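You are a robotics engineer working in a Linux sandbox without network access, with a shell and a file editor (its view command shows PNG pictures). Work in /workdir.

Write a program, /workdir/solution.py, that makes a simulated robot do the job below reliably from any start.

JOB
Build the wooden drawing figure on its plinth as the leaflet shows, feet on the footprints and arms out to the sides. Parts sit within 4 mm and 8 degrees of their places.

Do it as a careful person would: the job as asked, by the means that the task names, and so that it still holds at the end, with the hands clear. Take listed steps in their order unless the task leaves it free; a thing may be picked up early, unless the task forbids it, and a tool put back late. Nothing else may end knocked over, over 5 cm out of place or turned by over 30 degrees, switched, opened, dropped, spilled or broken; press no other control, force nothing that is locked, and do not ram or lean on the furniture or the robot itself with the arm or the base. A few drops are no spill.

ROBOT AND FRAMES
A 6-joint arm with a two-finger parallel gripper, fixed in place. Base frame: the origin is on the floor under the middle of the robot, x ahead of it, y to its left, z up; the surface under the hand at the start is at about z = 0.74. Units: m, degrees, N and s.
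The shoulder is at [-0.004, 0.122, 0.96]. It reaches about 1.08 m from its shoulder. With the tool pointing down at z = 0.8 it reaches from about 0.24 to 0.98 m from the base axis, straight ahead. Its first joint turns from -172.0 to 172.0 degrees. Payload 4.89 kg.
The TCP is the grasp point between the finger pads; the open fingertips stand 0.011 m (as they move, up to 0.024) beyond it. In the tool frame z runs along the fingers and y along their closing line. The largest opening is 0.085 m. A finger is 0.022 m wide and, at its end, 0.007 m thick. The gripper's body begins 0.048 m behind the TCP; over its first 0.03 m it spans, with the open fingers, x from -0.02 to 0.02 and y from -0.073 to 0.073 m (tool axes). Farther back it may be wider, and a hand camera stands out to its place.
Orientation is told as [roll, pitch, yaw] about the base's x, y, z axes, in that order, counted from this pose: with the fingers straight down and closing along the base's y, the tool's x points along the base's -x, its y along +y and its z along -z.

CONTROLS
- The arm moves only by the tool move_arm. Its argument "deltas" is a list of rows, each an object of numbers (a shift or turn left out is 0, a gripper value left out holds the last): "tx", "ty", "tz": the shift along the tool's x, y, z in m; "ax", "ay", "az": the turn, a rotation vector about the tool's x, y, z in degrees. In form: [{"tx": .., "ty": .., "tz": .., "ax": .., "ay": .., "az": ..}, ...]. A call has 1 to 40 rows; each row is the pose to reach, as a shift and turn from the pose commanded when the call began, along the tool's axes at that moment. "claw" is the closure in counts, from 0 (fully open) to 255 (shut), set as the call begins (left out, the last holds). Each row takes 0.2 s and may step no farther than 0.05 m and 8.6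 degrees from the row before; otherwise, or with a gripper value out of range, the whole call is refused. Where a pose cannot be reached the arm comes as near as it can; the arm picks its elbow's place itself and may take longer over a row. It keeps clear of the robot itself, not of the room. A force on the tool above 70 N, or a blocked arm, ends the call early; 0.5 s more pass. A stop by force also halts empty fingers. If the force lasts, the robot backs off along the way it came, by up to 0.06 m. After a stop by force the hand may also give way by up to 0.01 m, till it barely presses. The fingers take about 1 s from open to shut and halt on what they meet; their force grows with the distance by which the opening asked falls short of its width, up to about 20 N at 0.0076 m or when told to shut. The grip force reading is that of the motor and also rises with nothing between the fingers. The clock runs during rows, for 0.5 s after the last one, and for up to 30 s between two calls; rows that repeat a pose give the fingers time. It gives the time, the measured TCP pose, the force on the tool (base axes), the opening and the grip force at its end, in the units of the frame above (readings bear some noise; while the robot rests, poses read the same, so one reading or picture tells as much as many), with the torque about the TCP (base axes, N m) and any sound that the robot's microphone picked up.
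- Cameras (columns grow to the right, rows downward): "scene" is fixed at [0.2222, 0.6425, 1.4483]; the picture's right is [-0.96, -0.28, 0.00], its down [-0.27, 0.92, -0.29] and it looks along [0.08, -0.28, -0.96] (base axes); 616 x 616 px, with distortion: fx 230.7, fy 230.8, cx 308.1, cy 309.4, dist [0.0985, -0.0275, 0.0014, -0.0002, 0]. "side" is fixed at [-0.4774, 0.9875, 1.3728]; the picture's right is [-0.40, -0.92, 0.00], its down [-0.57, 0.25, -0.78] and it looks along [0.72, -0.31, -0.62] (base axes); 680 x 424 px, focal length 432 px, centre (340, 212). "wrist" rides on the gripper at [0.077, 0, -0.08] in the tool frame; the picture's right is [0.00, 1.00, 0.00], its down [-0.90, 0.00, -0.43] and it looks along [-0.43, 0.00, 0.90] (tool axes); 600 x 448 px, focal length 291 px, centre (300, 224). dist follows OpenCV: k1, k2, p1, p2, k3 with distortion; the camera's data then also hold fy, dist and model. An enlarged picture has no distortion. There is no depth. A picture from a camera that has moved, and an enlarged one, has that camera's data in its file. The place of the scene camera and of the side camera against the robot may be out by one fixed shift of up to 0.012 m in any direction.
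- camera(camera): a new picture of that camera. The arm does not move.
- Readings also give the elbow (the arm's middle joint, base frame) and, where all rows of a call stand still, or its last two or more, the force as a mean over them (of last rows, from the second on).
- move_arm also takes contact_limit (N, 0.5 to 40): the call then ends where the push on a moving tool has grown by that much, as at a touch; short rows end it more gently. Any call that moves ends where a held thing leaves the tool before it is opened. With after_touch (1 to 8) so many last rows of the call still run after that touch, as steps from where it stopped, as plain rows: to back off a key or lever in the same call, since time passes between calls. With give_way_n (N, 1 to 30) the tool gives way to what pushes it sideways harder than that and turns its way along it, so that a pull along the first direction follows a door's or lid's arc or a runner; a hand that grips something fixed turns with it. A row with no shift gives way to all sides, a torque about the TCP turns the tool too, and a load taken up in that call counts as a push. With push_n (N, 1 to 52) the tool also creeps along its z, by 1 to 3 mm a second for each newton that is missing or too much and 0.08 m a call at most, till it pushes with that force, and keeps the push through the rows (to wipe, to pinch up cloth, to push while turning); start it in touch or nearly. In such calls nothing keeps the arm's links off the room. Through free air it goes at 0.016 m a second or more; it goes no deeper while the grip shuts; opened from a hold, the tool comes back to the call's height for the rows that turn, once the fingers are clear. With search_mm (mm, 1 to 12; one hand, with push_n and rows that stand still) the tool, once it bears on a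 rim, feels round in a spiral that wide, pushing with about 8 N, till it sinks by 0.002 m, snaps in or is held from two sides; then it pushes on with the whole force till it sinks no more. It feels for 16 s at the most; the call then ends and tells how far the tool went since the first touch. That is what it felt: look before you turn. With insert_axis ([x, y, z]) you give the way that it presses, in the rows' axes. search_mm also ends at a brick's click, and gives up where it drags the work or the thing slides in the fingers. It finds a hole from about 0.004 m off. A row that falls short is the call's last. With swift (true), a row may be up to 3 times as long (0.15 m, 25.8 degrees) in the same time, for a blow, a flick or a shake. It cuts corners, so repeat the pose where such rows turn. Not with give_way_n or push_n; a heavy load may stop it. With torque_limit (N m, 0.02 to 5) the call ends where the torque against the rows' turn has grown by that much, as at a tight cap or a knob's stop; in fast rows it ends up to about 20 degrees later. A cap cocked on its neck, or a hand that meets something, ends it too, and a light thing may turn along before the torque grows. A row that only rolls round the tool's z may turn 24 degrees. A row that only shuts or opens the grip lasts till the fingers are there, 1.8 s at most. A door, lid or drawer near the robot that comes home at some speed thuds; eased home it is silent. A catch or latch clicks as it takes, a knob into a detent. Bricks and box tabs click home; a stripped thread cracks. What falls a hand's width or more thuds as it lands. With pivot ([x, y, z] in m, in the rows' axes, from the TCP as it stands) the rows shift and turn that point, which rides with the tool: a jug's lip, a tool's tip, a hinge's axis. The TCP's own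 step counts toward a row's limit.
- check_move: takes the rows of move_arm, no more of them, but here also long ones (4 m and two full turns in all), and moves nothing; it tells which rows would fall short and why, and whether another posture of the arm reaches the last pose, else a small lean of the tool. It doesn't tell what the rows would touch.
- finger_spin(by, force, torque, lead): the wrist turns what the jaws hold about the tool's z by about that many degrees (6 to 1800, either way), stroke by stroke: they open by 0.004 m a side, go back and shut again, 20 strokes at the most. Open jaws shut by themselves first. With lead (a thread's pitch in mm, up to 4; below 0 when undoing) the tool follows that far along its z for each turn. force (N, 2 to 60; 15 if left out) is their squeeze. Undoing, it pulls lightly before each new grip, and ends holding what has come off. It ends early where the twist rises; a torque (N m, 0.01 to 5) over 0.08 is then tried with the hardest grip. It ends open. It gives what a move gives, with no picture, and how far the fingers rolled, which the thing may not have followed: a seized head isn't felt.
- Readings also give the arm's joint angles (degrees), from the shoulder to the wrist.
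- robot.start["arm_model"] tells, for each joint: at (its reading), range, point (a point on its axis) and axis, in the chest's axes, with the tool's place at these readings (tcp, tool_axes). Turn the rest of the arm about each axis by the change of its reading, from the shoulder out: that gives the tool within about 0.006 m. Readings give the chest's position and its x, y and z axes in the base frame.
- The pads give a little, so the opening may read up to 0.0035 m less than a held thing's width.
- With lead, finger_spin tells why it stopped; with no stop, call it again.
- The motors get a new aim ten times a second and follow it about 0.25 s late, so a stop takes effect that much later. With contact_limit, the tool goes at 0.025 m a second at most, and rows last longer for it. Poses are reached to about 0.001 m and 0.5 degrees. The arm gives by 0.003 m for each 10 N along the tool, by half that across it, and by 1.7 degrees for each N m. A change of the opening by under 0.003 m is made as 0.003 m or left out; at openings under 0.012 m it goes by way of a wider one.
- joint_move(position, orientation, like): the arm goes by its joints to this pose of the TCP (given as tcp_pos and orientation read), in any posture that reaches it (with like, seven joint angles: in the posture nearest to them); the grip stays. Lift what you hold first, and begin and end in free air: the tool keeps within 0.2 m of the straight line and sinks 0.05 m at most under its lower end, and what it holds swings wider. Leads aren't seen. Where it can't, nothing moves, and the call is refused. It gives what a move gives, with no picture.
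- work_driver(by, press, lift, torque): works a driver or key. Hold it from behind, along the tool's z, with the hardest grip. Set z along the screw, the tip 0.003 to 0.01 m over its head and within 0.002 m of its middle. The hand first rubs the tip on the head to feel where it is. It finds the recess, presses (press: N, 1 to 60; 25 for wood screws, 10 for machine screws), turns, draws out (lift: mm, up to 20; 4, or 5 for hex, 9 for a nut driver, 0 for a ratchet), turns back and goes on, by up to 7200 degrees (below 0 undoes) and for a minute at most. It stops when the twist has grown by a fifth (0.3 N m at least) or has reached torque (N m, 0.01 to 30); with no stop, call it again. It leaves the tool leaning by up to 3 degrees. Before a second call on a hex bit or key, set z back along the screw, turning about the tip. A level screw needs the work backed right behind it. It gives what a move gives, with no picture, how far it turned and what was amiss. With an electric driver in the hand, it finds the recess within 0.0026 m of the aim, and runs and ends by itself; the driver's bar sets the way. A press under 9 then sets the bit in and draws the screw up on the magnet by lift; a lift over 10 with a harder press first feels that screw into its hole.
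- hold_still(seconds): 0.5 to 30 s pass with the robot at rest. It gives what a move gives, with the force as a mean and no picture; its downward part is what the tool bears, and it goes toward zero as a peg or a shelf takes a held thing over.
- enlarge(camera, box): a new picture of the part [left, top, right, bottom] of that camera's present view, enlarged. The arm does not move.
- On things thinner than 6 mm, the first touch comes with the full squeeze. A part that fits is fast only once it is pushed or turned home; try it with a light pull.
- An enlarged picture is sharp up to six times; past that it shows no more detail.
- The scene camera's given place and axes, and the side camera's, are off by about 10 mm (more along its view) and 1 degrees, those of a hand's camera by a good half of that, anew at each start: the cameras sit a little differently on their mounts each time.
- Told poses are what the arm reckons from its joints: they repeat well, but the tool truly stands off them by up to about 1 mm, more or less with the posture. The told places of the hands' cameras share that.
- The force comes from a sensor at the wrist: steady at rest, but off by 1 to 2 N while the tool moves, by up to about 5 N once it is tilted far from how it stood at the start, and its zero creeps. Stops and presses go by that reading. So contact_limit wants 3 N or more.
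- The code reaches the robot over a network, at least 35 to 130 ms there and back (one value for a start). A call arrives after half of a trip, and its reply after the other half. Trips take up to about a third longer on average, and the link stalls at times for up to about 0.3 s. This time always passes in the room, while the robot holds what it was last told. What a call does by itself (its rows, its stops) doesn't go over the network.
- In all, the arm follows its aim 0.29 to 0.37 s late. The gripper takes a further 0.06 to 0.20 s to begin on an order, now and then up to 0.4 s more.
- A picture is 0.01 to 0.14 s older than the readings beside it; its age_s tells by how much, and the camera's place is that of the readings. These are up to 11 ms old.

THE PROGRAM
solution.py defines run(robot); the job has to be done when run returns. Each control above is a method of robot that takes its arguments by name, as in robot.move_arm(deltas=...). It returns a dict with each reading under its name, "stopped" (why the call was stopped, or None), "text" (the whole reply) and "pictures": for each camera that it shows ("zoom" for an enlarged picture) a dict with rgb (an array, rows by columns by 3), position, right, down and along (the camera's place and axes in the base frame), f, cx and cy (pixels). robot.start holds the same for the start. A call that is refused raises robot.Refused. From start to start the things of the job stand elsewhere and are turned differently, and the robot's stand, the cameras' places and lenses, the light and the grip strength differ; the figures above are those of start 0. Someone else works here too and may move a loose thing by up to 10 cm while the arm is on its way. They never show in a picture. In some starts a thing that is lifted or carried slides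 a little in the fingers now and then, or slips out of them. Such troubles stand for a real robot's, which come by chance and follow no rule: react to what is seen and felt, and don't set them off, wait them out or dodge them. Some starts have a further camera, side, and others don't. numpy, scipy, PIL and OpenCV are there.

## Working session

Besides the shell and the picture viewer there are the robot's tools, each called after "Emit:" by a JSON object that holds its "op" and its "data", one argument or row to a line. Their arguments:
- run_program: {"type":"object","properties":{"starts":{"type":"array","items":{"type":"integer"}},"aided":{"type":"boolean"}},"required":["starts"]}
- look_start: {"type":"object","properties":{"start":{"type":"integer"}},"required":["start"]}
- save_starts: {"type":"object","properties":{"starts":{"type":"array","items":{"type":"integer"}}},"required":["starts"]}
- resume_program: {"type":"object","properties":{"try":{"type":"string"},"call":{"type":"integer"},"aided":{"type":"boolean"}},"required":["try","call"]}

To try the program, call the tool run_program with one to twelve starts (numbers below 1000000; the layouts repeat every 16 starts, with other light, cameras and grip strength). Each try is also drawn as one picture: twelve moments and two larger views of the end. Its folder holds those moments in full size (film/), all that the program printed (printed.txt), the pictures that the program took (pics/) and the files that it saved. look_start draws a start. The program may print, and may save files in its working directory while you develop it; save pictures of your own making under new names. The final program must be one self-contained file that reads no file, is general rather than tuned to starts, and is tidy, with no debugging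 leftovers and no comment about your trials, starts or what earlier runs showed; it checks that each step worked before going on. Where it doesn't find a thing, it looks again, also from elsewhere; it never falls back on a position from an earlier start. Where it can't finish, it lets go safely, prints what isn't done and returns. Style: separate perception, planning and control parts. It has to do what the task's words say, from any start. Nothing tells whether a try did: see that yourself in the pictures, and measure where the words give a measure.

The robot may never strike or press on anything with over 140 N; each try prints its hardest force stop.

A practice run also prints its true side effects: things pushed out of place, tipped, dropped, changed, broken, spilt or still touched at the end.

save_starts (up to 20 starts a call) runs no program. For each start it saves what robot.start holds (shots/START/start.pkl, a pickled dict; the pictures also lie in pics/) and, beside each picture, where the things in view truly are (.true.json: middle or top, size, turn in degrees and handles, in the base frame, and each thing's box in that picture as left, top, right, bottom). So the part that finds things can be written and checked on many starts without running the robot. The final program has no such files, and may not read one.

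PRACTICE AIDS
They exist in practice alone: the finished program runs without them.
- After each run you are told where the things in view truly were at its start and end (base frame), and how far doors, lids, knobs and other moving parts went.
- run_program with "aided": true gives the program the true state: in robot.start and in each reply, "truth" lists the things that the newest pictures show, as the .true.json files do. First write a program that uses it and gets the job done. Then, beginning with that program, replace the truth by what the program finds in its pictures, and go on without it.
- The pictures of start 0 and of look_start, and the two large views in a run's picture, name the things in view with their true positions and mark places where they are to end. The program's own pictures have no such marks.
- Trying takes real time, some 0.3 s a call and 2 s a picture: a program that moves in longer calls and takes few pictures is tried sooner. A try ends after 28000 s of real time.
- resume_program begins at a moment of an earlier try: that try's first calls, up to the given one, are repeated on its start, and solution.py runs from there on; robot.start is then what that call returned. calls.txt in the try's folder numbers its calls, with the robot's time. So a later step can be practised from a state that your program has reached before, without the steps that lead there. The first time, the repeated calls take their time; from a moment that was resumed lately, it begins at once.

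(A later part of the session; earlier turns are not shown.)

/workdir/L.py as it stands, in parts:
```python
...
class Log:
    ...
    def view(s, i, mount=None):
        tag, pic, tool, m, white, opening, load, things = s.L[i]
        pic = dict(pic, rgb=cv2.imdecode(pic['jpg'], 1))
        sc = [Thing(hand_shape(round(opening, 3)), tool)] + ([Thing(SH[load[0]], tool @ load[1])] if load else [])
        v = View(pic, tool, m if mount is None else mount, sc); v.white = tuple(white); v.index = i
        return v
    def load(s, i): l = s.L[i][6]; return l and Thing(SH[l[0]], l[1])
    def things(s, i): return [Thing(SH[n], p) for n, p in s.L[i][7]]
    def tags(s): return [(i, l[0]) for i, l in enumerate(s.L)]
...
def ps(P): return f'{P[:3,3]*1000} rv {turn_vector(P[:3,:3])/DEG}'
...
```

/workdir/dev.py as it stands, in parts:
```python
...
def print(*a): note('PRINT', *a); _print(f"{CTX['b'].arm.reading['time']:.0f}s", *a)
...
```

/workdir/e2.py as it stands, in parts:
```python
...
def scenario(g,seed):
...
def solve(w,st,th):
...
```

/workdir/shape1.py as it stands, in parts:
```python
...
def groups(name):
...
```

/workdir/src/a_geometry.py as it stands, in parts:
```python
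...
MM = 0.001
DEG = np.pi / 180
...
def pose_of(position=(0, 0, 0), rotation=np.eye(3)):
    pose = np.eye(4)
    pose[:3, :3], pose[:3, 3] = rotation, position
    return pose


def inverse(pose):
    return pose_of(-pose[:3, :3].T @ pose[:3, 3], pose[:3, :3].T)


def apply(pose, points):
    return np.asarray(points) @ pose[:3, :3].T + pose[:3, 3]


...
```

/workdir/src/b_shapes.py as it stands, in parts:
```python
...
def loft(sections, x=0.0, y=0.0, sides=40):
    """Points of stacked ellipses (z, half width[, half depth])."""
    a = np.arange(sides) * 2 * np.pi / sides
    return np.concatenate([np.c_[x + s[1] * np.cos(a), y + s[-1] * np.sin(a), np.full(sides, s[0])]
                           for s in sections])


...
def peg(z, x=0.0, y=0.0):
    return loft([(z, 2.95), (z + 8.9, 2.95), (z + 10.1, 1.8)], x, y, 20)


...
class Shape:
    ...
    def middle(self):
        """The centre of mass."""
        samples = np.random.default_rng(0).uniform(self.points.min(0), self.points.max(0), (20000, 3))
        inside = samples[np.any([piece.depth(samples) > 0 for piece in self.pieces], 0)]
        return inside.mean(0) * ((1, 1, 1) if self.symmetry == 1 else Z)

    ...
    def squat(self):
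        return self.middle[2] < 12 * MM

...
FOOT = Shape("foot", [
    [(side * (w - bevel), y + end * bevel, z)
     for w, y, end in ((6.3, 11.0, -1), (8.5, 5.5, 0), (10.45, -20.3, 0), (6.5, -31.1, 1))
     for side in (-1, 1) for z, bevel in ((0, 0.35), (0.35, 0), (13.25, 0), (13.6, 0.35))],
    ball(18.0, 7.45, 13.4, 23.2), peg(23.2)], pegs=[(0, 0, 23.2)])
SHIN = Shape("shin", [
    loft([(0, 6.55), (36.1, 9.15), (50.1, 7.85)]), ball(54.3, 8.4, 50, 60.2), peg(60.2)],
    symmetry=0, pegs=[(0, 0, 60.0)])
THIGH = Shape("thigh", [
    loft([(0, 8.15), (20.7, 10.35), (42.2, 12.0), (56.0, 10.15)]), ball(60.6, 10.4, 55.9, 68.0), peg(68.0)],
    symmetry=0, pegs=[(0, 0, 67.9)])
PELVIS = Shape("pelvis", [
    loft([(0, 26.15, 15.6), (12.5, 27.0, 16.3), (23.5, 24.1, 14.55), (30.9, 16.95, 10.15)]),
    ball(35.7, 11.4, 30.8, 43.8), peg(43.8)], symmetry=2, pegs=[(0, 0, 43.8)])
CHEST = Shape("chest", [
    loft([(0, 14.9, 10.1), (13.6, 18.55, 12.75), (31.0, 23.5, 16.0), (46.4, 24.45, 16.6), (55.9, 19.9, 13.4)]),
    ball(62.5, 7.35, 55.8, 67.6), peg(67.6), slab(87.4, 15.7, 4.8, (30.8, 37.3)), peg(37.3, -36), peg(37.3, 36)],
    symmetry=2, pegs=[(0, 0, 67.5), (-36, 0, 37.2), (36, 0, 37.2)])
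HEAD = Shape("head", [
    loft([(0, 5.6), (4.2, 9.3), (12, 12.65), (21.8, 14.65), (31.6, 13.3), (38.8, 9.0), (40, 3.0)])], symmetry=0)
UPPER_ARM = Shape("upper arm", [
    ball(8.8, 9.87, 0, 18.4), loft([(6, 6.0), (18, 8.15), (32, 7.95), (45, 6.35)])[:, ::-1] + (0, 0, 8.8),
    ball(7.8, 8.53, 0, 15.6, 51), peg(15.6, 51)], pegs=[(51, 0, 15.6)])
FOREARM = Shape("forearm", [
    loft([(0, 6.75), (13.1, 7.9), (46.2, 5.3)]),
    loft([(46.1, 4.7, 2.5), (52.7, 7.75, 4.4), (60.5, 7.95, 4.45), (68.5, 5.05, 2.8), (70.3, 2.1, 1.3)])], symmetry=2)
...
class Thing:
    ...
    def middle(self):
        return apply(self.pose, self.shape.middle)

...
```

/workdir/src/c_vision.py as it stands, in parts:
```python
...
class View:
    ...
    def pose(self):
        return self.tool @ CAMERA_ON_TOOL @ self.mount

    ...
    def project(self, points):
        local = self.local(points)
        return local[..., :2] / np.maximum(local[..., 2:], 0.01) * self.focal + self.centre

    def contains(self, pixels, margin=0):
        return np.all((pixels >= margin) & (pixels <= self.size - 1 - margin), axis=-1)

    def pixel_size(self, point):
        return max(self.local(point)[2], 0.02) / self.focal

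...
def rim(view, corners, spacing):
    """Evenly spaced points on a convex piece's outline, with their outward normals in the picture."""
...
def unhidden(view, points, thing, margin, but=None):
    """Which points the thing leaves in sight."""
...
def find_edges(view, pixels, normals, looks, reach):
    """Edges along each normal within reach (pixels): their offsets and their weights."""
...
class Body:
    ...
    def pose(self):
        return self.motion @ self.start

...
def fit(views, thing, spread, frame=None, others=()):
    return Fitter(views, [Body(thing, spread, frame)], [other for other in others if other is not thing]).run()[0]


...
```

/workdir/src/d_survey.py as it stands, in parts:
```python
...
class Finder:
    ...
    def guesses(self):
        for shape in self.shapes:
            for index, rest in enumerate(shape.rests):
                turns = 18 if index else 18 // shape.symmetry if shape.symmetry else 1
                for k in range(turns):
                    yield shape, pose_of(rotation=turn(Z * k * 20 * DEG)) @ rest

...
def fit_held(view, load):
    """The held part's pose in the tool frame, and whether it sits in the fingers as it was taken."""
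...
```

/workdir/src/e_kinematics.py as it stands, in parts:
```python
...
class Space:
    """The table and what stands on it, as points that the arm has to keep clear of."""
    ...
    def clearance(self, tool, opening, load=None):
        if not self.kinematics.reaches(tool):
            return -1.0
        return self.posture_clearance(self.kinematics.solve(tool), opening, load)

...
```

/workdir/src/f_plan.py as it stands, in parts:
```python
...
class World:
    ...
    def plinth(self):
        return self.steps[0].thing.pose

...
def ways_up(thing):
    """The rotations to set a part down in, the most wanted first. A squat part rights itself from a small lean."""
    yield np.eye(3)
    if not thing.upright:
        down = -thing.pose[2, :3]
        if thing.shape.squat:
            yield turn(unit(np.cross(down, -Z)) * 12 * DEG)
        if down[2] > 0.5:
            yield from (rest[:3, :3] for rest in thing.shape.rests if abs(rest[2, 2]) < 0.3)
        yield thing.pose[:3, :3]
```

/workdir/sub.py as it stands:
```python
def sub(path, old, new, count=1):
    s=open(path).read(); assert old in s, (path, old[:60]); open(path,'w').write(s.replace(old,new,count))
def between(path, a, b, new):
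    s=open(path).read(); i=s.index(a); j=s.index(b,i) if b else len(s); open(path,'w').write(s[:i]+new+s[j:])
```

View /workdir/v/a.png

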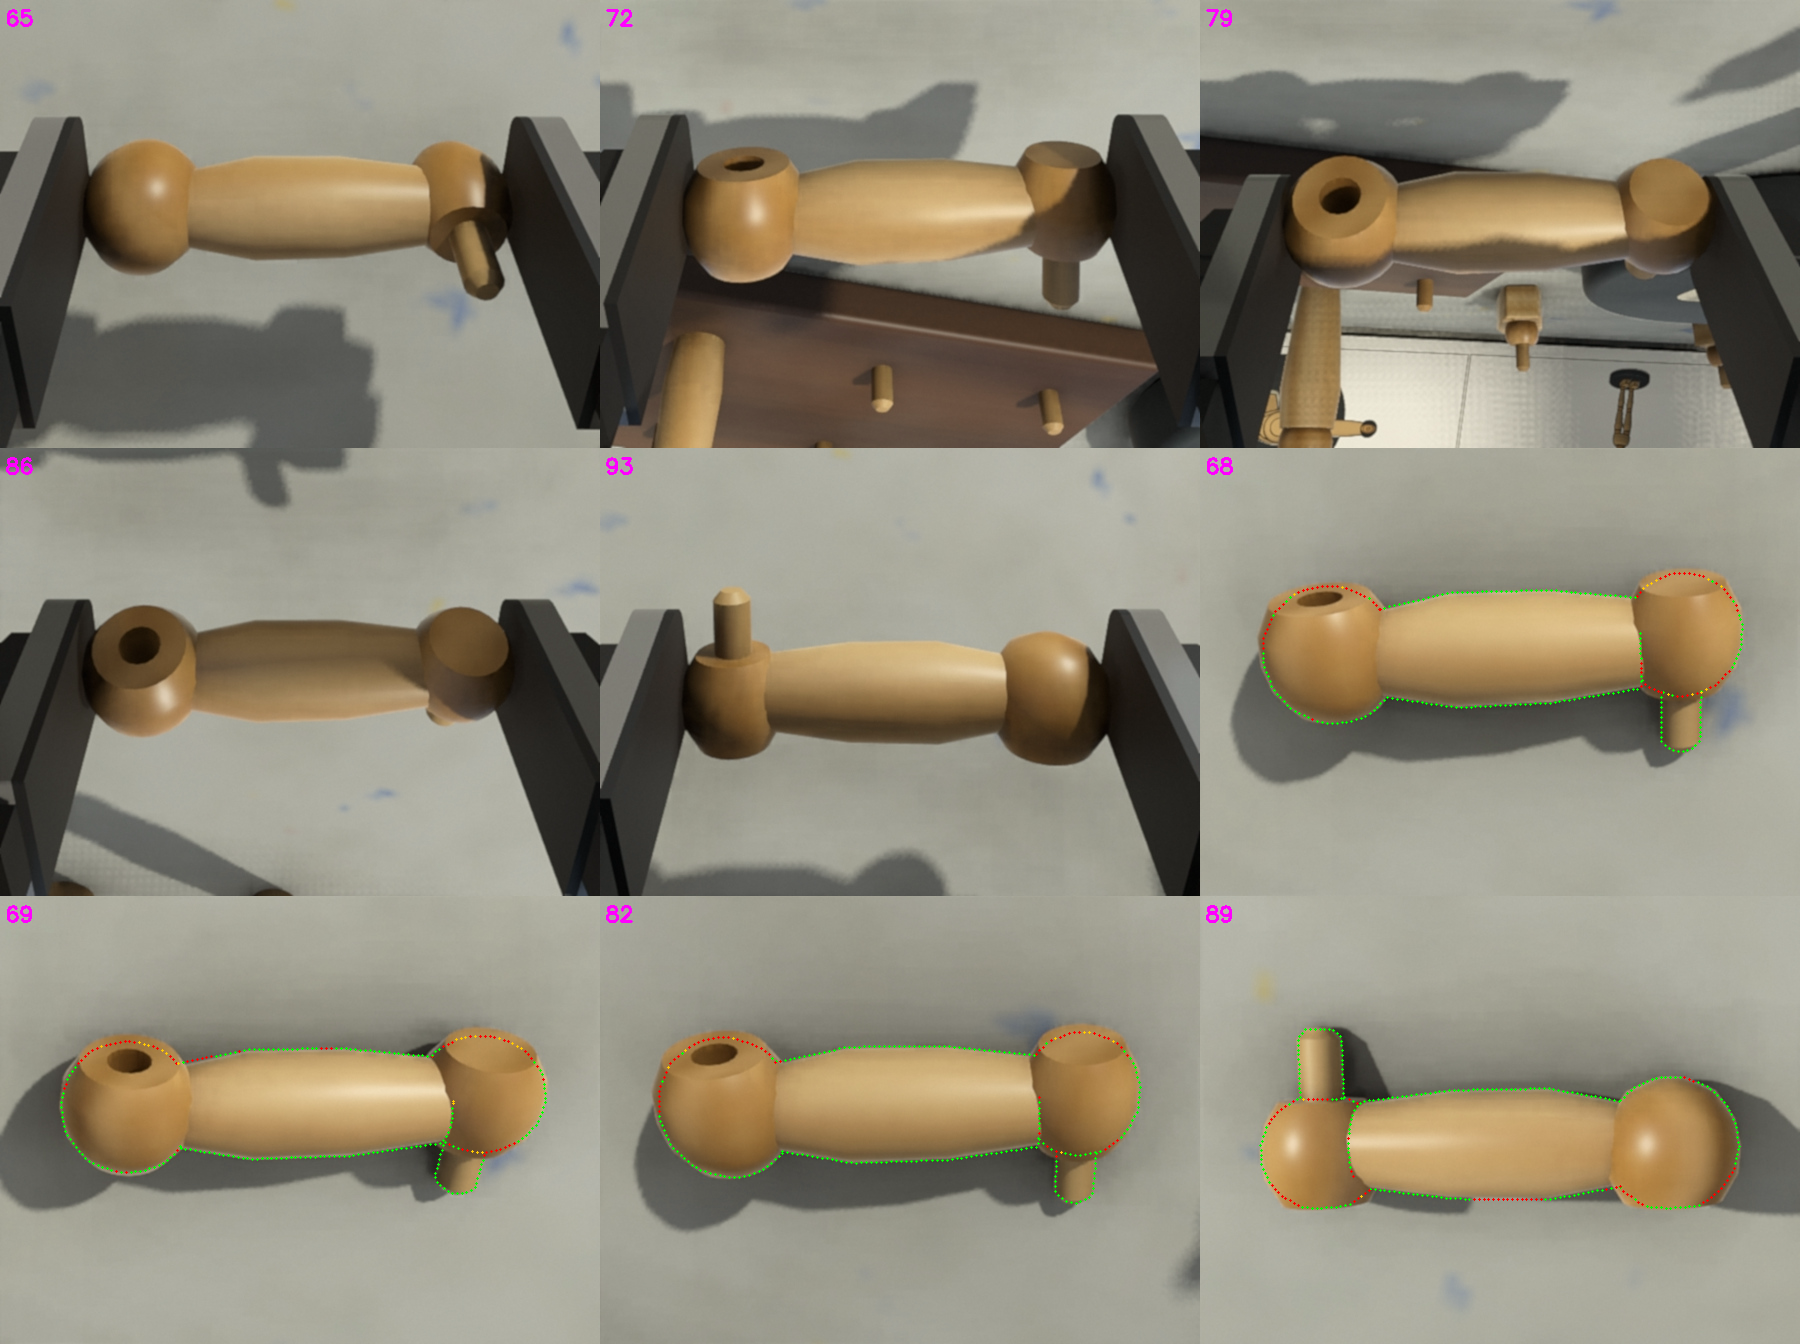

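```bash
cd /workdir && cat src/c_vision.py
```

```text
# ======================================================================================
# Perception, part 1: pictures, and shapes fitted to their outlines
# ======================================================================================

MOUNT_SPREAD = (0.007, 0.007, 0.014, 0.012, 0.012, 0.012)


class View:
    """A wrist picture. mount is the camera's true seat against its told one; screens are the hand and its load."""

    def __init__(self, picture, tool, mount, screens=()):
        self.rgb = picture.get("rgb")
        self.tool, self.mount, self.screens = tool, mount, list(screens)
        self.focal = picture["f"]
        self.centre = np.array([picture["cx"], picture["cy"]]) - 0.5
        self.size = np.array(self.rgb.shape[1::-1])
        self.white = (0.0, 0.0, 0.0)

    @property
    def pose(self):
        return self.tool @ CAMERA_ON_TOOL @ self.mount

    def from_tool(self):
        """The same picture with the tool at the origin, past the bare hand."""
        view = copy.copy(self)
        view.tool, view.screens = np.eye(4), [Thing(self.screens[0].shape, np.eye(4))]
        return view

    def local(self, points):
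        pose = self.pose
        return (np.asarray(points) - pose[:3, 3]) @ pose[:3, :3]

    def project(self, points):
        local = self.local(points)
        return local[..., :2] / np.maximum(local[..., 2:], 0.01) * self.focal + self.centre

    def contains(self, pixels, margin=0):
        return np.all((pixels >= margin) & (pixels <= self.size - 1 - margin), axis=-1)

    def pixel_size(self, point):
        return max(self.local(point)[2], 0.02) / self.focal

    def rays(self, pixels):
        flat = (np.asarray(pixels, float) - self.centre) / self.focal
        return np.concatenate([flat, np.ones_like(flat[..., :1])], -1) @ self.pose[:3, :3].T

    def tones(self, blur):
        """Lightness, yellowness and redness as logarithms, so that shade changes only the first."""
        return self.blurred_tones(max(round(2 * blur) / 2, 0.7), self.white)

    @functools.lru_cache(maxsize=30)
    def blurred_tones(self, blur, white):
        smooth = cv2.GaussianBlur(self.rgb.astype(np.float32), (0, 0), blur)
        red, green, blue = np.moveaxis(np.log(smooth + 8) - np.float32(white), 2, 0)
        return np.dstack([(red + green + blue) / 3, green - blue, red - green])

    @property
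    def grain(self):
        """The usual contrast between neighbouring points, as it would be at the lightness of white."""
        return self.raw_grain / np.exp(np.mean(self.white))

    def raw_grain(self):
        tones = cv2.blur(self.blurred_tones(0.7, (0.0, 0.0, 0.0)), (1, 4))[::5]
        return np.median(contrast(tones[:, 2:], tones[:, :-2]) * np.exp(tones[:, 2:, 0]))

    def sample(self, image, pixels):
        return cv2.remap(image, pixels.astype(np.float32), None, cv2.INTER_LINEAR, borderMode=cv2.BORDER_REPLICATE)

    def silhouette(self, things):
        mask = np.zeros(self.rgb.shape[:2], np.uint8)
        for thing in things:
            for piece in thing.shape.pieces:
                corners = np.round(self.project(apply(thing.pose, piece.points)) * 8).astype(np.int32)
                cv2.fillConvexPoly(mask, cv2.convexHull(corners), 1, shift=3)
        return mask


def woodness(tones):
    """From 0 to 1: how much a tone looks like the figure's pale wood, which is more yellow than red."""
    yellow, red = tones[..., 1], tones[..., 2]
    return np.clip(np.minimum.reduce([(yellow - 0.07) / 0.12, (yellow - red + 0.06) / 0.08, (0.72 - yellow) / 0.1]), 0, 1)


def contrast(inner, outer):
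    change = inner - outer
    return np.sqrt(change[..., 0] ** 2 + 6 * change[..., 1] ** 2 + 3 * change[..., 2] ** 2)


def edge_strength(inner, outer, look, grain):
    """From 0 to 1: how much a change of tone looks like the outline of a piece, and not like the picture's grain."""
    if look == "wood":
        noise = 2 * grain * np.exp(-0.5 * (inner + outer)[..., 0])
        size = np.sqrt(np.maximum(contrast(inner, outer) ** 2 - noise ** 2, 0))
    else:
        size = np.maximum((inner - outer)[..., 0] * (1 if look == "light" else -1), 0)
    return size / (size + 0.12)


def plausibility(inner, look):
    return 0.1 + 0.9 * woodness(inner) if look == "wood" else 1.0


def rim(view, corners, spacing):
    """Evenly spaced points on a convex piece's outline, with their outward normals in the picture."""
    pixels = view.project(corners)
    order = cv2.convexHull(pixels.astype(np.float32), returnPoints=False).ravel()
    corners, pixels = corners[order], pixels[order]
    sides = np.roll(pixels, -1, 0) - pixels
    lengths = np.linalg.norm(sides, axis=1) + 1e-9
    normals = sides[:, ::-1] * (1, -1) / lengths[:, None]
    normals *= np.sign(np.sum(normals * (pixels - pixels.mean(0))))
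    ends = np.r_[0, np.cumsum(lengths)]
    along = np.arange(0.5 * spacing, ends[-1], max(spacing, ends[-1] / 1500))
    side = np.searchsorted(ends, along) - 1
    share = ((along - ends[side]) / lengths[side])[:, None]
    return (1 - share) * corners[side] + share * np.roll(corners, -1, 0)[side], normals[side]


def unhidden(view, points, thing, margin, but=None):
    """Which points the thing leaves in sight."""
    free = np.ones(len(points), bool)
    pixels, back = view.project(points), inverse(thing.pose)
    eye, slack = apply(back, view.pose[:3, 3]), max(margin, 0) * view.focal / 0.04
    for piece in thing.shape.pieces:
        corners = view.project(apply(thing.pose, piece.points))
        near = free & np.all((pixels > corners.min(0) - slack) & (pixels < corners.max(0) + slack), 1)
        if piece is not but and near.any():
            free[near] = ~piece.hides(eye, apply(back, points[near]), margin)
    return free


def outline(view, thing, others, spacing):
    """The thing's visible outline: points, picture normals and the looks of their pieces."""
    found = []
    for piece in thing.shape.pieces:
        points, normals = rim(view, apply(thing.pose, piece.points), spacing)
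        keep = view.contains(view.project(points), 5)
        keep[keep] = unhidden(view, points[keep], thing, -0.1 * MM, piece)
        found.append((points[keep], normals[keep], np.full(keep.sum(), piece.look, object)))
    points, normals, looks = (np.concatenate(column) for column in zip(*found))
    keep = np.ones(len(points), bool)
    for other, margin in [(o, 1.2 * MM) for o in view.screens] + [(o, -0.1 * MM) for o in others]:
        if other is not thing and keep.any():
            keep[keep] = unhidden(view, points[keep], other, margin)
    return points[keep], normals[keep], looks[keep]


def find_edges(view, pixels, normals, looks, reach):
    """Edges along each normal within reach (pixels): their offsets and their weights."""
    stride = max(1.0, reach / 10)
    steps = np.arange(-int(reach / stride) - 5, int(reach / stride) + 3) * stride
    lines = pixels[:, None] + normals[:, None] * steps[:, None]
    across = normals[:, None, ::-1] * (-1.5, 1.5) * stride
    tones = sum(view.sample(view.tones(0.6 * stride), lines + k * across) for k in (-1, 0, 1)) / 3
    strength, likely = np.zeros((2, len(pixels), len(steps) - 4))
    for look in set(looks):
        these = tones[looks == look]
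        strength[looks == look] = edge_strength(these[:, 2:-2], these[:, 4:], look, view.grain)
        likely[looks == look] = plausibility(these[:, :-4], look)
    before, here, after = strength[:, :-2], strength[:, 1:-1], strength[:, 2:]
    shift = np.clip(0.5 * (after - before) / (2 * here - before - after + 1e-9), -0.5, 0.5)
    weights = np.where((here > before) & (here >= after), np.maximum(here - 0.15, 0) / 0.85, 0)
    return steps[4:-2] + shift * stride, weights * likely[:, 1:-1]


def motion_rows(points, direction, frame):
    """How a small shift and turn of the frame moves each point along its direction."""
    axes = frame[:3, :3]
    return np.c_[direction @ axes, np.cross(points - frame[:3, 3], direction) @ axes]


def picture_slopes(view, points, normals):
    """The directions in which a point's motion shows along a picture normal, in metres at the point."""
    local = view.local(points)
    return np.c_[normals, -np.sum(normals * local[:, :2], 1) / local[:, 2]] @ view.pose[:3, :3].T


class Body:
    """A thing whose pose is sought. It may shift and turn in its frame by about spread, and rides on its parent."""

    def __init__(self, thing, spread, frame=None, parent=None):
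        self.start, self.parent = thing.pose, parent
        self.thing = Thing(thing.shape, thing.pose)
        self.frame = pose_of(thing.pose[:3, 3]) if frame is None else frame
        self.spread = np.maximum(np.asarray(spread, float), 1e-6)
        self.state = np.zeros(6)
        self.support, self.length, self.doubt = 0.0, 0.0, self.spread

    @property
    def carried(self):
        return np.eye(4) if self.parent is None else self.parent.motion

    @property
    def motion(self):
        return self.carried @ self.frame @ pose_of(self.state[:3], turn(self.state[3:])) @ inverse(self.frame)

    @property
    def pose(self):
        return self.motion @ self.start

    @property
    def frame_now(self):
        return self.carried @ self.frame @ pose_of(self.state[:3])


class Fitter:
    """Fits bodies to pictures: a random search for the rough pose, then least squares on the edges."""

    def __init__(self, views, bodies, others=()):
        self.views, self.bodies = views, bodies
        self.things = [body.thing for body in bodies] + list(others)
        self.random = np.random.default_rng(0)

    def outlines(self, body, spacing):
        for each in self.bodies:
            each.thing.pose = each.pose
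        for view in self.views:
            scale = view.pixel_size(body.thing.pose[:3, 3])
            points, normals, looks = outline(view, body.thing, self.things, max(2.0, spacing / scale))
            if len(points):
                yield view, scale, points, normals, looks, max(2.0 * scale, spacing)

    def sweep(self, body, share, grain):
        """Tries many poses round the present one and keeps the one whose outline meets most edges."""
        tries = np.r_[[np.zeros(6)], self.random.normal(size=(500, 6)) * body.spread * share]
        score = -0.5 * np.sum(((body.state + tries) / body.spread) ** 2, 1)
        for view, scale, points, normals, looks, _ in self.outlines(body, 2.5 * MM):
            flows = [motion_rows(points, picture_slopes(view, points, np.tile(axis, (len(points), 1))),
                                 body.frame_now) * (view.focal / view.local(points)[:, 2:]) for axis in np.eye(2)]
            pixels = view.project(points) + np.stack([tries @ flow.T for flow in flows], -1)
            span = max(1.0, grain / scale)
            inner, outer = (view.sample(view.tones(0.6 * span), pixels + k * span * normals) for k in (-1, 1))
            for look in set(looks):
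                these = looks == look
                score += 3 * np.sum(edge_strength(inner[:, these], outer[:, these], look, view.grain)
                                    * plausibility(inner[:, these], look), 1)
        body.state = body.state + tries[score.argmax()]

    def measure(self, reach, with_mount):
        """For all outline points: motion rows, edge offsets (m), edge weights, owner, length and pixel size."""
        found = []
        for index, body in enumerate(self.bodies):
            for view, scale, points, normals, looks, spacing in self.outlines(body, 0.7 * MM):
                offsets, weights = find_edges(view, view.project(points), normals, looks, max(3, reach / scale))
                best = np.argsort(-weights, 1)[:, :4]
                slopes = picture_slopes(view, points, normals)
                rows = np.zeros((len(points), len(self.bodies) + 1, 6))
                link = body
                while link is not None:
                    rows[:, self.bodies.index(link)] = motion_rows(points, slopes, link.frame_now)
                    link = link.parent
                rows[:, -1] = -motion_rows(points, slopes, view.pose) * with_mount
                sizes = view.local(points)[:, 2] / view.focal
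                found.append((rows.reshape(len(points), -1), np.take_along_axis(offsets, best, 1) * sizes[:, None],
                              np.take_along_axis(weights, best, 1), np.full(len(points), index),
                              np.full(len(points), spacing), sizes))
        return [np.concatenate(column) for column in zip(*found)]

    def refine(self, reach, mount_state=None):
        """One round of least squares, in which each outline point draws toward the edges near it."""
        found = self.measure(reach, mount_state is not None)
        if not found:
            return np.zeros(6)
        rows, offsets, weights, owner, lengths, sizes = found
        state = np.concatenate([body.state for body in self.bodies] + [np.zeros(6) if mount_state is None
                                                                        else mount_state])
        prior = 1 / np.concatenate([body.spread for body in self.bodies] + [MOUNT_SPREAD]) ** 2
        finest = np.maximum(0.15 * MM, 0.6 * sizes)
        step = np.zeros(len(state))
        for width in np.geomspace(0.5 * reach, 0.2 * reach, 8):
            width = np.maximum(width, finest)
            pull = weights * np.exp(-0.5 * ((offsets - (rows @ step)[:, None]) / width[:, None]) ** 2)
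            total = pull.sum(1)
            aim = np.sum(pull * offsets, 1) / (total + 1e-9)
            trust = total / (total + 0.15) * lengths / (6 * MM) / np.maximum(0.5 * width, 1.5 * finest) ** 2
            normal = rows.T @ (trust[:, None] * rows) + np.diag(prior)
            step = np.linalg.solve(normal, rows.T @ (trust * aim) - prior * state)
        close = np.abs(offsets - (rows @ step)[:, None]) < np.maximum(0.3 * MM, sizes)[:, None]
        met = np.clip(np.max(weights * close, 1) / 0.25, 0, 1)
        doubt = np.sqrt(np.diag(np.linalg.inv(normal)))
        for index, body in enumerate(self.bodies):
            body.state = body.state + step[6 * index:6 * index + 6]
            body.doubt = doubt[6 * index:6 * index + 6]
            body.length = np.sum((lengths * met)[owner == index])
            body.support = body.length / max(np.sum(lengths[owner == index]), 1e-6)
        return step[-6:]

    def run(self):
        for body in self.bodies:
            lever = np.linalg.norm(apply(body.start, body.thing.shape.points) - body.frame[:3, 3], axis=1).max()
            size = max(body.spread[:3].max(), 0.6 * lever * body.spread[3:].max())
            share = 1.0
            while share * size > 0.9 * MM:
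                self.sweep(body, share, np.clip(0.4 * share * size, 0.6 * MM, 2.5 * MM))
                share *= 0.5
        for reach in (2.0, 1.2, 0.8):
            self.refine(reach * MM)
        return self.bodies


def fit(views, thing, spread, frame=None, others=()):
    return Fitter(views, [Body(thing, spread, frame)], [other for other in others if other is not thing]).run()[0]


def calibrate(views, plinth):
    """Finds the wrist camera's true seat and the plinth's pose from several views of the plinth."""
    body = Body(plinth, [0.02, 0.02, 0.01, 0, 0, 0.3])
    fitter, state = Fitter(views, [body]), np.zeros(6)
    for reach in (14, 12, 9, 6, 4, 2, 1.2, 0.8):
        for view in views:
            view.mount = pose_of(state[:3], turn(state[3:]))
        state = state + fitter.refine(reach * MM, state)
    return pose_of(state[:3], turn(state[3:])), body
```

```bash
cd /workdir && cat > sf.py <<'EOF'
# shape refit by support functions
from L import *
from scipy.optimize import least_squares
def groups_of(runs,shape,maxn=40):
    out=[]
    for r in runs:
        g=Log(r); notes=open(glob.glob(f'runs/{r}/notes.txt')[0]).read().split('\n')
        import re
        for l in notes:
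            m=re.match(r'\[\d+\|(\d+)\]\s+locate \[(\d+), (\d+), (\d+)\] ([a-z ]+?) \[',l)
            if m and m[5]==shape.name:
                ids=[int(m[k]) for k in (2,3,4)]; views=[g.view(i) for i in ids]; T=g.things(ids[-1]); tool=views[-1].tool
                th=min([t for t in T if t.shape is shape],key=lambda t:np.linalg.norm(t.middle-apply(tool,Z*.06)))
                out.append([views,th,[t for t in T if t is not th]])
    return out[:maxn]
def refit(groups,make,p0,sig,rounds=4):
    p=np.array(p0,float)
    for rnd in range(rounds):
        sh=Shape('x',make(p)); data=[]; sup=[]
        for gi,gr in enumerate(groups):
            views,th,oth=gr; b=fit(views,Thing(sh,th.pose),[.0006,.0006,.0006,.03,.03,.03],pose_of(th.middle),oth); gr[1]=th=Thing(th.shape,b.pose); sup.append(b.support); t=Thing(sh,b.pose)
            for v in views:
                sc=v.pixel_size(th.middle)
                for k,pc in enumerate(sh.pieces):
                    pts,nr=rim(v,apply(t.pose,pc.points),max(3,.0008/sc)); keep=v.contains(v.project(pts),8)
                    keep[keep]=unhidden(v,pts[keep],t,.0003,pc)
                    for o in v.screens+oth:
                        if keep.any(): keep[keep]=unhidden(v,pts[keep],o,.0012)
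                    if keep.sum()<2: continue
                    pts,nr=pts[keep],nr[keep]; px=v.project(pts); reach=(1.6 if rnd<2 else .6)*MM
                    off,w=find_edges(v,px,nr,np.full(len(pts),'wood',object),max(3,reach/sc)); j=w.argmax(1); ww=w.max(1); o=off[np.arange(len(j)),j]; ok=ww>.2
                    if ok.any(): data.append((gi,v,k,nr[ok],np.sum(px*nr,1)[ok]+o[ok],sc))
        def res(q):
            pcs=[np.asarray(x,float)*MM for x in make(q)]
            return np.concatenate([(tgt-(v.project(apply(groups[gi][1].pose,pcs[k]))@nr.T).max(0))*sc*1000 for gi,v,k,nr,tgt,sc in data]+[(q-p0)/sig*.3])
        r0=res(p); p=least_squares(res,p,loss='cauchy',f_scale=.25 if rnd<2 else .12,diff_step=None,x_scale=1,max_nfev=6).x
        print(rnd,'support %.3f'%np.mean(sup),'n',len(r0),'med',np.median(abs(r0)).round(3),p.round(2).tolist(),flush=True)
    return p
EOF
cat > q.py <<'EOF'
from sf import *
G=groups_of(['018_start97','018_start98','016_start33','016_start47','016_start34','017_start102'],UPPER_ARM); print(len(G),[round(g[1].pose[2,2],1) for g in G])
def make(p):
    return [loft(list(zip((0,2,4.5,7.5,10,12.5,15,17,p[0]),p[1:10]))), loft(list(zip((6,p[10],p[11],45),p[12:16])))[:, ::-1]+(0,0,p[16]),
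            loft(list(zip((0,2,4.8,7.8,10.8,13.6,p[17]),p[18:25])),p[25]), peg(p[17],p[25])]
p0=[18.4, 6.3,7.8,9.1,9.8,9.8,9.2,7.7,5.5,2.3, 18,32, 6,8.15,7.95,6.35, 8.8, 15.6, 6,7,8.1,8.53,8.1,7,6, 51]
refit(G,make,np.array(p0),np.r_[np.ones(10),3,3,np.ones(14)],5)
EOF
time OMP_NUM_THREADS=1 python3 q.py
```

```text
40 [np.float64(1.0), np.float64(-0.4), np.float64(-0.4), np.float64(-0.4), np.float64(-0.3), np.float64(1.0), np.float64(-0.3), np.float64(-0.8), np.float64(-0.3), np.float64(1.0), np.float64(1.0), np.float64(1.0), np.float64(1.0), np.float64(1.0), np.float64(1.0), np.float64(1.0), np.float64(1.0), np.float64(1.0), np.float64(1.0), np.float64(1.0), np.float64(1.0), np.float64(1.0), np.float64(1.0), np.float64(1.0), np.float64(1.0), np.float64(1.0), np.float64(1.0), np.float64(1.0), np.float64(1.0), np.float64(1.0), np.float64(1.0), np.float64(1.0), np.float64(1.0), np.float64(1.0), np.float64(1.0), np.float64(1.0), np.float64(1.0), np.float64(1.0), np.float64(1.0), np.float64(1.0)]
0 support 0.876 n 26942 med 0.158 [18.27, 6.43, 8.1, 9.1, 9.78, 9.71, 9.15, 7.62, 5.02, 1.36, 18.69, 32.63, 5.81, 7.98, 7.7, 6.17, 8.91, 15.52, 5.85, 6.89, 7.88, 8.37, 8.04, 6.91, 5.79, 51.05]
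1 support 0.932 n 27022 med 0.128 [18.27, 6.48, 8.09, 9.08, 9.77, 9.66, 9.11, 7.58, 5.04, 1.36, 18.66, 32.62, 5.79, 8.0, 7.69, 6.16, 8.91, 15.49, 5.74, 6.84, 7.91, 8.33, 8.03, 6.91, 5.81, 51.04]
2 support 0.934 n 26929 med 0.124 [18.27, 6.5, 8.09, 9.07, 9.77, 9.64, 9.1, 7.55, 5.05, 1.36, 18.65, 32.62, 5.8, 8.02, 7.69, 6.16, 8.89, 15.49, 5.69, 6.83, 7.89, 8.34, 8.03, 6.89, 5.83, 51.03]
3 support 0.935 n 26895 med 0.122 [18.27, 6.52, 8.1, 9.08, 9.76, 9.64, 9.08, 7.53, 5.04, 1.36, 18.64, 32.61, 5.8, 8.03, 7.69, 6.16, 8.87, 15.48, 5.66, 6.83, 7.9, 8.33, 8.03, 6.9, 5.84, 51.03]
4 support 0.935 n 26887 med 0.121 [18.26, 6.53, 8.11, 9.08, 9.76, 9.63, 9.08, 7.52, 5.04, 1.36, 18.64, 32.61, 5.79, 8.04, 7.67, 6.17, 8.86, 15.48, 5.65, 6.83, 7.9, 8.34, 8.03, 6.89, 5.84, 51.03]
real	0m32.857s
user	0m32.516s
sys	0m0.285s
```

```bash
cd /workdir && python3 - <<'EOF'
from sub import *
between('src/b_shapes.py','UPPER_ARM = Shape(','FOREARM = Shape(','''UPPER_ARM = Shape("upper arm", [
    loft([(0, 6.6), (2, 8.2), (4.5, 9.2), (7.5, 9.88), (10, 9.8), (12.5, 9.2), (15, 7.65), (17, 5.15), (18.35, 1.4)]),
    loft([(6, 5.9), (18.6, 8.15), (32.6, 7.85), (45, 6.3)])[:, ::-1] + (0, 0, 8.85),
    loft([(0, 5.8), (2, 6.95), (4.8, 8.05), (7.8, 8.48), (10.8, 8.1), (13.6, 7.0), (15.55, 5.9)], 51), peg(15.6, 51)],
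    pegs=[(51, 0, 15.6)])
''')
EOF
cat > q.py <<'EOF'
from sf import *
runs=['018_start97','018_start98','016_start33','016_start47','016_start34','016_start44','017_start102','017_start103','017_start97']
for sh in (FOOT,SHIN,THIGH,PELVIS,CHEST,HEAD,UPPER_ARM,FOREARM):
    G=groups_of(runs,sh,60); up=[];ly=[]
    for views,th,oth in G:
        b=fit(views,th,[.0006,.0006,.0006,.03,.03,.03],pose_of(th.middle),oth); (up if th.upright else ly).append(b.support)
    print(sh.name,len(up),np.mean(up).round(2),np.min(up).round(2),np.round(ly,2),flush=True)
print([(-r[2,:3]).round(2) for r in UPPER_ARM.rests])
EOF
time OMP_NUM_THREADS=1 python3 q.py
```

```text
foot 16 0.93 0.83 []
shin 13 0.95 0.9 [0.97]
thigh 13 0.92 0.82 [0.86 0.83 0.94 0.84 0.92]
pelvis 6 0.87 0.82 []
chest 10 0.85 0.8 [0.89 0.75]
head 7 0.93 0.89 [0.89]
upper arm 51 0.9 0.77 [0.95 0.9  0.9  0.88 0.93 0.77 0.84]
forearm 10 0.97 0.91 [0.94]
[array([-0., -0., -1.]), array([0.03, 0.97, 0.23]), array([ 0.03, -0.97,  0.23]), array([ 0.07,  0.93, -0.36]), array([ 0.07, -0.93, -0.36]), array([-0.09, -0.62,  0.78])]
real	0m14.541s
user	0m13.951s
sys	0m0.580s
```

```bash
cd /workdir && python3 - <<'EOF'
from sub import *
sub('src/b_shapes.py','return self.middle[2] < 12 * MM','return self.middle[2] < 20 * MM')
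sub('src/f_plan.py','* 12 * DEG)','* 20 * DEG)')
EOF
grep -n "def fit_held" -A32 src/d_survey.py; grep -n "def fit_loose" -A18 src/d_survey.py; cat > q.py <<'EOF'
from L import *
for r in ('018_start97','018_start98'):
    g=Log(r); pads=pose_of(Z*.015)
    for i,t in g.tags():
        if t.startswith('check_grasp'):
            ld=g.load(i); b,firm=fit_held(g.view(i),ld); print(r,i,firm,round(b.support,2),ps(inverse(pads)@b.pose@inverse(ld.pose)@pads))
EOF
python3 q.py
```

```text
301:def fit_held(view, load):
302-    """The held part's pose in the tool frame, and whether it sits in the fingers as it was taken."""
303-    views, pads, spin = [view.from_tool()], pose_of(Z * 0.015), 0.05 * (load.shape.symmetry > 0)
304-
305-    def fit_freely(pose, rounds):
306-        spread = [1.5 * MM, 0.7 * MM, 1.5 * MM, 0.025, 0.03, spin]
307-        body = fit(views, Thing(load.shape, pose), spread, pads)
308-        for reach in (1.2, 0.8) * rounds:
309-            body = Body(Thing(load.shape, body.pose), spread, pads)
310-            Fitter(views, [body]).refine(reach * MM)
311-        return body
312-
313-    tight = fit(views, load, [0.3 * MM, 0.7 * MM, 0.4 * MM, 0.025, 0.007, spin], pads)
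314-    loose = fit_freely(tight.pose, 3)
315-    if loose.support < 0.85:
316-        slides = [pads @ pose_of((x * MM, 0, z * MM), turn(Y * angle * DEG)) @ inverse(pads) for angle in range(-15, 16, 5)
317-                  for x, z in ((0, 0), (3, 2), (-3, -2), (-3, 4), (0, 7), (0, 12))]
318-        rival = max((fit_freely(slide @ load.pose, 0) for slide in slides), key=lambda body: body.support)
319-        rival = fit_freely(rival.pose, 2)
320-        loose = rival if rival.support > loose.support + 0.05 else loose
321-    moved, ray = (loose.pose - tight.pose)[:3, 3], unit(load.middle - views[0].pose[:3, 3])
322-    slid = max(np.linalg.norm(np.cross(moved, ray)) / MM, abs(moved @ ray) / (1.7 * MM),
323-               gap(loose.pose, tight.pose)[1] / (2.5 * DEG))
324-    if slid > 1 and loose.support > tight.support:
325-        return loose, False
326-    return tight, tight.support > 0.6
327-
328-
329-def fit_figure(views, steps, others):
330-    """Fits parts of the figure, each riding on the one that bears it, and moves their things to the poses found."""
331-    bodies = {}
332-    for step in steps:
333-        parent, spin = bodies.get(step.parents[0]) if step.pegs else None, 0.05 * (step.shape.symmetry > 0)
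225:def fit_loose(views, thing, others, doubt=1.0):
226-    """Fits a part that stands or lies by itself."""
227-    length = np.linalg.svd((thing.points - thing.middle)[:, :2], full_matrices=False)[2][0]
228-    frame = pose_of(thing.middle, turn(Z * np.arctan2(length[1], length[0])))
229-    shaped = thing.shape.symmetry > 0
230-    turns = (0.005, 0.005, 0.15 * shaped) if thing.upright else (0.25 * shaped, 0.12, 0.15)
231-    return fit(views, thing, np.r_[3 * MM, 3 * MM, 1.5 * MM, turns] * doubt, frame, others)
232-
233-
234-def overlap(views, thing, others):
235-    """From 0 to 1: how well the thing's silhouettes cover the wood that is seen there, and nothing else."""
236-    both, either = 0.0, 1e-9
237-    for view in views:
238-        wood, counts = woodness(view.tones(0.7)), 1 - view.silhouette([*others, *view.screens])
239-        inside = view.silhouette([thing])
240-        near = cv2.distanceTransform(1 - inside, cv2.DIST_L2, 3) * view.pixel_size(thing.middle) < 5 * MM
241-        both += np.sum(counts * wood * inside)
242-        either += np.sum(counts * near * np.maximum(wood, inside))
243-    return both / either
018_start97 65 True 0.88 [-0.15 -0.38  0.32] rv [ 1.22 -0.07  0.41]
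018_start97 72 True 0.74 [-0.59  0.07 -0.86] rv [ 0.94 -0.07 -0.94]
018_start97 79 False 0.53 [ 0.04 -0.13  0.09] rv [ 0.16 -0.12  0.43]
018_start97 86 True 0.68 [-0.12 -0.1   0.16] rv [ 0.   -0.08 -0.69]
018_start97 93 True 0.93 [-0.24 -0.77  0.2 ] rv [-0.8   0.06 -0.71]
018_start98 65 True 0.88 [0.05 0.73 0.49] rv [ 0.37 -0.01 -0.4 ]
018_start98 72 True 0.81 [-0.15  0.43 -0.09] rv [-0.16 -0.04 -0.41]
018_start98 95 True 0.71 [-0.19  0.47 -0.06] rv [-0.37  0.    0.31]
```

```bash
cd /workdir && (OMP_NUM_THREADS=1 python3 e2.py 016_start33,016_start34,016_start44,016_start47 'range(0,16)' 10 > o1.txt & OMP_NUM_THREADS=1 python3 e2.py 016_start33,016_start34,016_start44,016_start47 'range(16,32)' 11 > o2.txt; wait); cat o1.txt o2.txt
```

```text
0 right upper arm [-0.15 -0.09] r0.75 down [-0.1 -0.6  0.8]  lie(69,11,28) up(69,20,64,f9) fit(16,0,0) 11s
1 right upper arm [0.09 0.12] r0.81 down [ 0.1  0.9 -0.4]  PUSH!(0,15,15) up(69,20,49,f9) fit(16,10,10) 14s
2 right upper arm [ 0.16 -0.11] r0.66 down [ 0.  -1.   0.2]  up(69,20,64,f9) fit(16,20,20) 7s
3 right upper arm [ 0.06 -0.04] r0.58 down [-0.1 -0.6  0.8] T lie(69,11,28) up(69,70,33,f6) fit(16,0,0) 9s
4 right upper arm [ 0.11 -0.1 ] r0.56 down [ 0.  -1.   0.2]  up(69,58,26,f4) fit(16,0,0) 11s
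5 right upper arm [0.25 0.12] r0.78 down [-0.1 -0.6  0.8]  lie(69,11,28,f6) up(69,30,54,f8) fit(16,0,0) 19s
6 right upper arm [ 0.19 -0.14] r0.62 down [0.  1.  0.2]  up(69,20,64,f9) fit(16,20,20) 6s
7 right upper arm [ 0.23 -0.22] r0.34 down [ 0.1  0.9 -0.4]  up(69,4,69) fit(16,0,0) 5s
8 right upper arm [ 0.15 -0.1 ] r0.53 down [-0.1 -0.6  0.8]  lie(69,5,38) up!(69,64,39,f8) fit(16,20,20) 22s
9 right upper arm [0.03 0.12] r0.83 down [ 0.1  0.9 -0.4]  up!(69,52,17,f2) fit(16,10,10) 6s
10 right upper arm [ 0.14 -0.09] r0.69 down [0.  1.  0.2] T lie!(16,13,13) up(69,38,46,f7) fit(16,20,20) 9s
11 right upper arm [ 0.2  -0.09] r0.48 down [-0. -0. -1.]  fit(16,0,0) 1s
12 right upper arm [ 0.16 -0.07] r0.56 down [ 0.  -1.   0.2]  lie!(16,13,13) up(69,20,64,f9) fit(16,0,0) 10s
13 right upper arm [0.1  0.17] r0.86 down [ 0.1 -0.9 -0.4]  up(69,11,39,f6) fit(16,10,10) 6s
14 right upper arm [ 0.06 -0.2 ] r0.64 down [-0.1 -0.6  0.8]  lie(69,5,38) up(69,20,64,f9) fit(16,20,20) 11s
15 right upper arm [ 0.14 -0.14] r0.45 down [-0.1 -0.6  0.8]  lie(69,5,38) up(69,70,33,f6) fit(16,0,0) 9s
16 left upper arm [-0.09 -0.08] r0.72 down [-0. -0. -1.]  fit(16,0,0) 2s
17 left upper arm [ 0.06 -0.21] r0.53 down [-0.1 -0.6  0.8]  lie(69,38,2) up(69,38,46,f7) fit(16,10,10) 19s
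18 left upper arm [ 0.15 -0.19] r0.60 down [0.  1.  0.2]  up(69,70,33,f6) fit(16,0,0) 5s
19 left upper arm [ 0.11 -0.04] r0.55 down [ 0.1  0.9 -0.4] T up(69,11,39,f6) fit(16,0,0) 4s
20 left upper arm [ 0.12 -0.06] r0.58 down [ 0.1 -0.9 -0.4] T PUSH!(0,0,0) up(69,4,69,f6) fit(16,0,0) 11s
21 left upper arm [0.07 0.07] r0.78 down [ 0.1 -0.9 -0.4] T PUSH!(0,15,15) lie(69,30,30) up!(69,4,69,f6) fit(16,0,0) 17s
22 left upper arm [ 0.07 -0.06] r0.75 down [ 0.  -1.   0.2]  up(69,58,26,f4) fit(16,0,0) 7s
23 left upper arm [ 0.21 -0.08] r0.48 down [ 0.1  0.9 -0.4]  up(69,4,69) fit(16,0,0) 7s
24 left upper arm [ 0.08 -0.05] r0.61 down [ 0.1 -0.9 -0.4] T lie!(69,30,30) up(69,20,69) fit(16,0,0) 8s
25 left upper arm [ 0.05 -0.13] r0.60 down [0.  1.  0.2]  up(69,38,46,f7) fit(16,0,0) NOWAY 3s
26 left upper arm [ 0.13 -0.07] r0.71 down [0.  1.  0.2] T up(69,30,54,f8) fit(16,0,0) 7s
27 left upper arm [ 0.18 -0.12] r0.45 down [ 0.1  0.9 -0.4]  up(69,4,69) fit(16,0,0) 4s
28 left upper arm [ 0.29 -0.1 ] r0.46 down [-0.1 -0.6  0.8]  lie(69,5,38) up(69,38,46,f7) fit(16,20,20) 20s
29 left upper arm [0.08 0.02] r0.72 down [ 0.1 -0.9 -0.4] T up(69,45,24,f4) fit(16,10,10) 7s
30 left upper arm [ 0.1  -0.07] r0.72 down [ 0.1 -0.9 -0.4]  up(69,45,24,f4) fit(16,0,0) 6s
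31 left upper arm [ 0.18 -0.08] r0.49 down [ 0.  -1.   0.2]  up(69,20,64,f9) fit(16,0,0) 7s
```

```bash
cd /workdir && cat > q.py <<'EOF'
from e2 import *
sys.argv=['','','','11']
G=[Log(r) for r in '016_start33,016_start34,016_start44,016_start47'.split(',')]
old=Space.route
def route(self,start,goal,opening,load=None):
    try: return old(self,start,goal,opening,load)
    except NoWay as e:
        K=self.kinematics
        print('NOWAY',e,'load',load is not None,ps(start),ps(goal),opening,[round(1000*self.clearance(p,opening,load),1) for p in (start,goal)],K.solve(start)/DEG,K.solve(goal)/DEG); raise
Space.route=route
w,st,th,touch=scenario(G[25%4],25); print(w.plinth[:3,3]); print(solve(w,st,th))
EOF
OMP_NUM_THREADS=1 python3 q.py
```

```text
[0.27 0.71 0.74]
NOWAY there is no clear way load True [105.68 770.75 794.8 ] rv [-177.78  -28.16    0.  ] [ 320.98  672.37 1046.9 ] rv [166.27 -68.95  -0.  ] 0.016100000000000003 [np.float64(20.4), np.float64(11.3)] [  76.62   49.43   71.14  120.57   90.   -121.38] [ 58.09  30.89  64.31  95.21  90.   -76.87]
['up(69,38,46,f7)', 'fit(16,0,0)', 'NOWAY']
```

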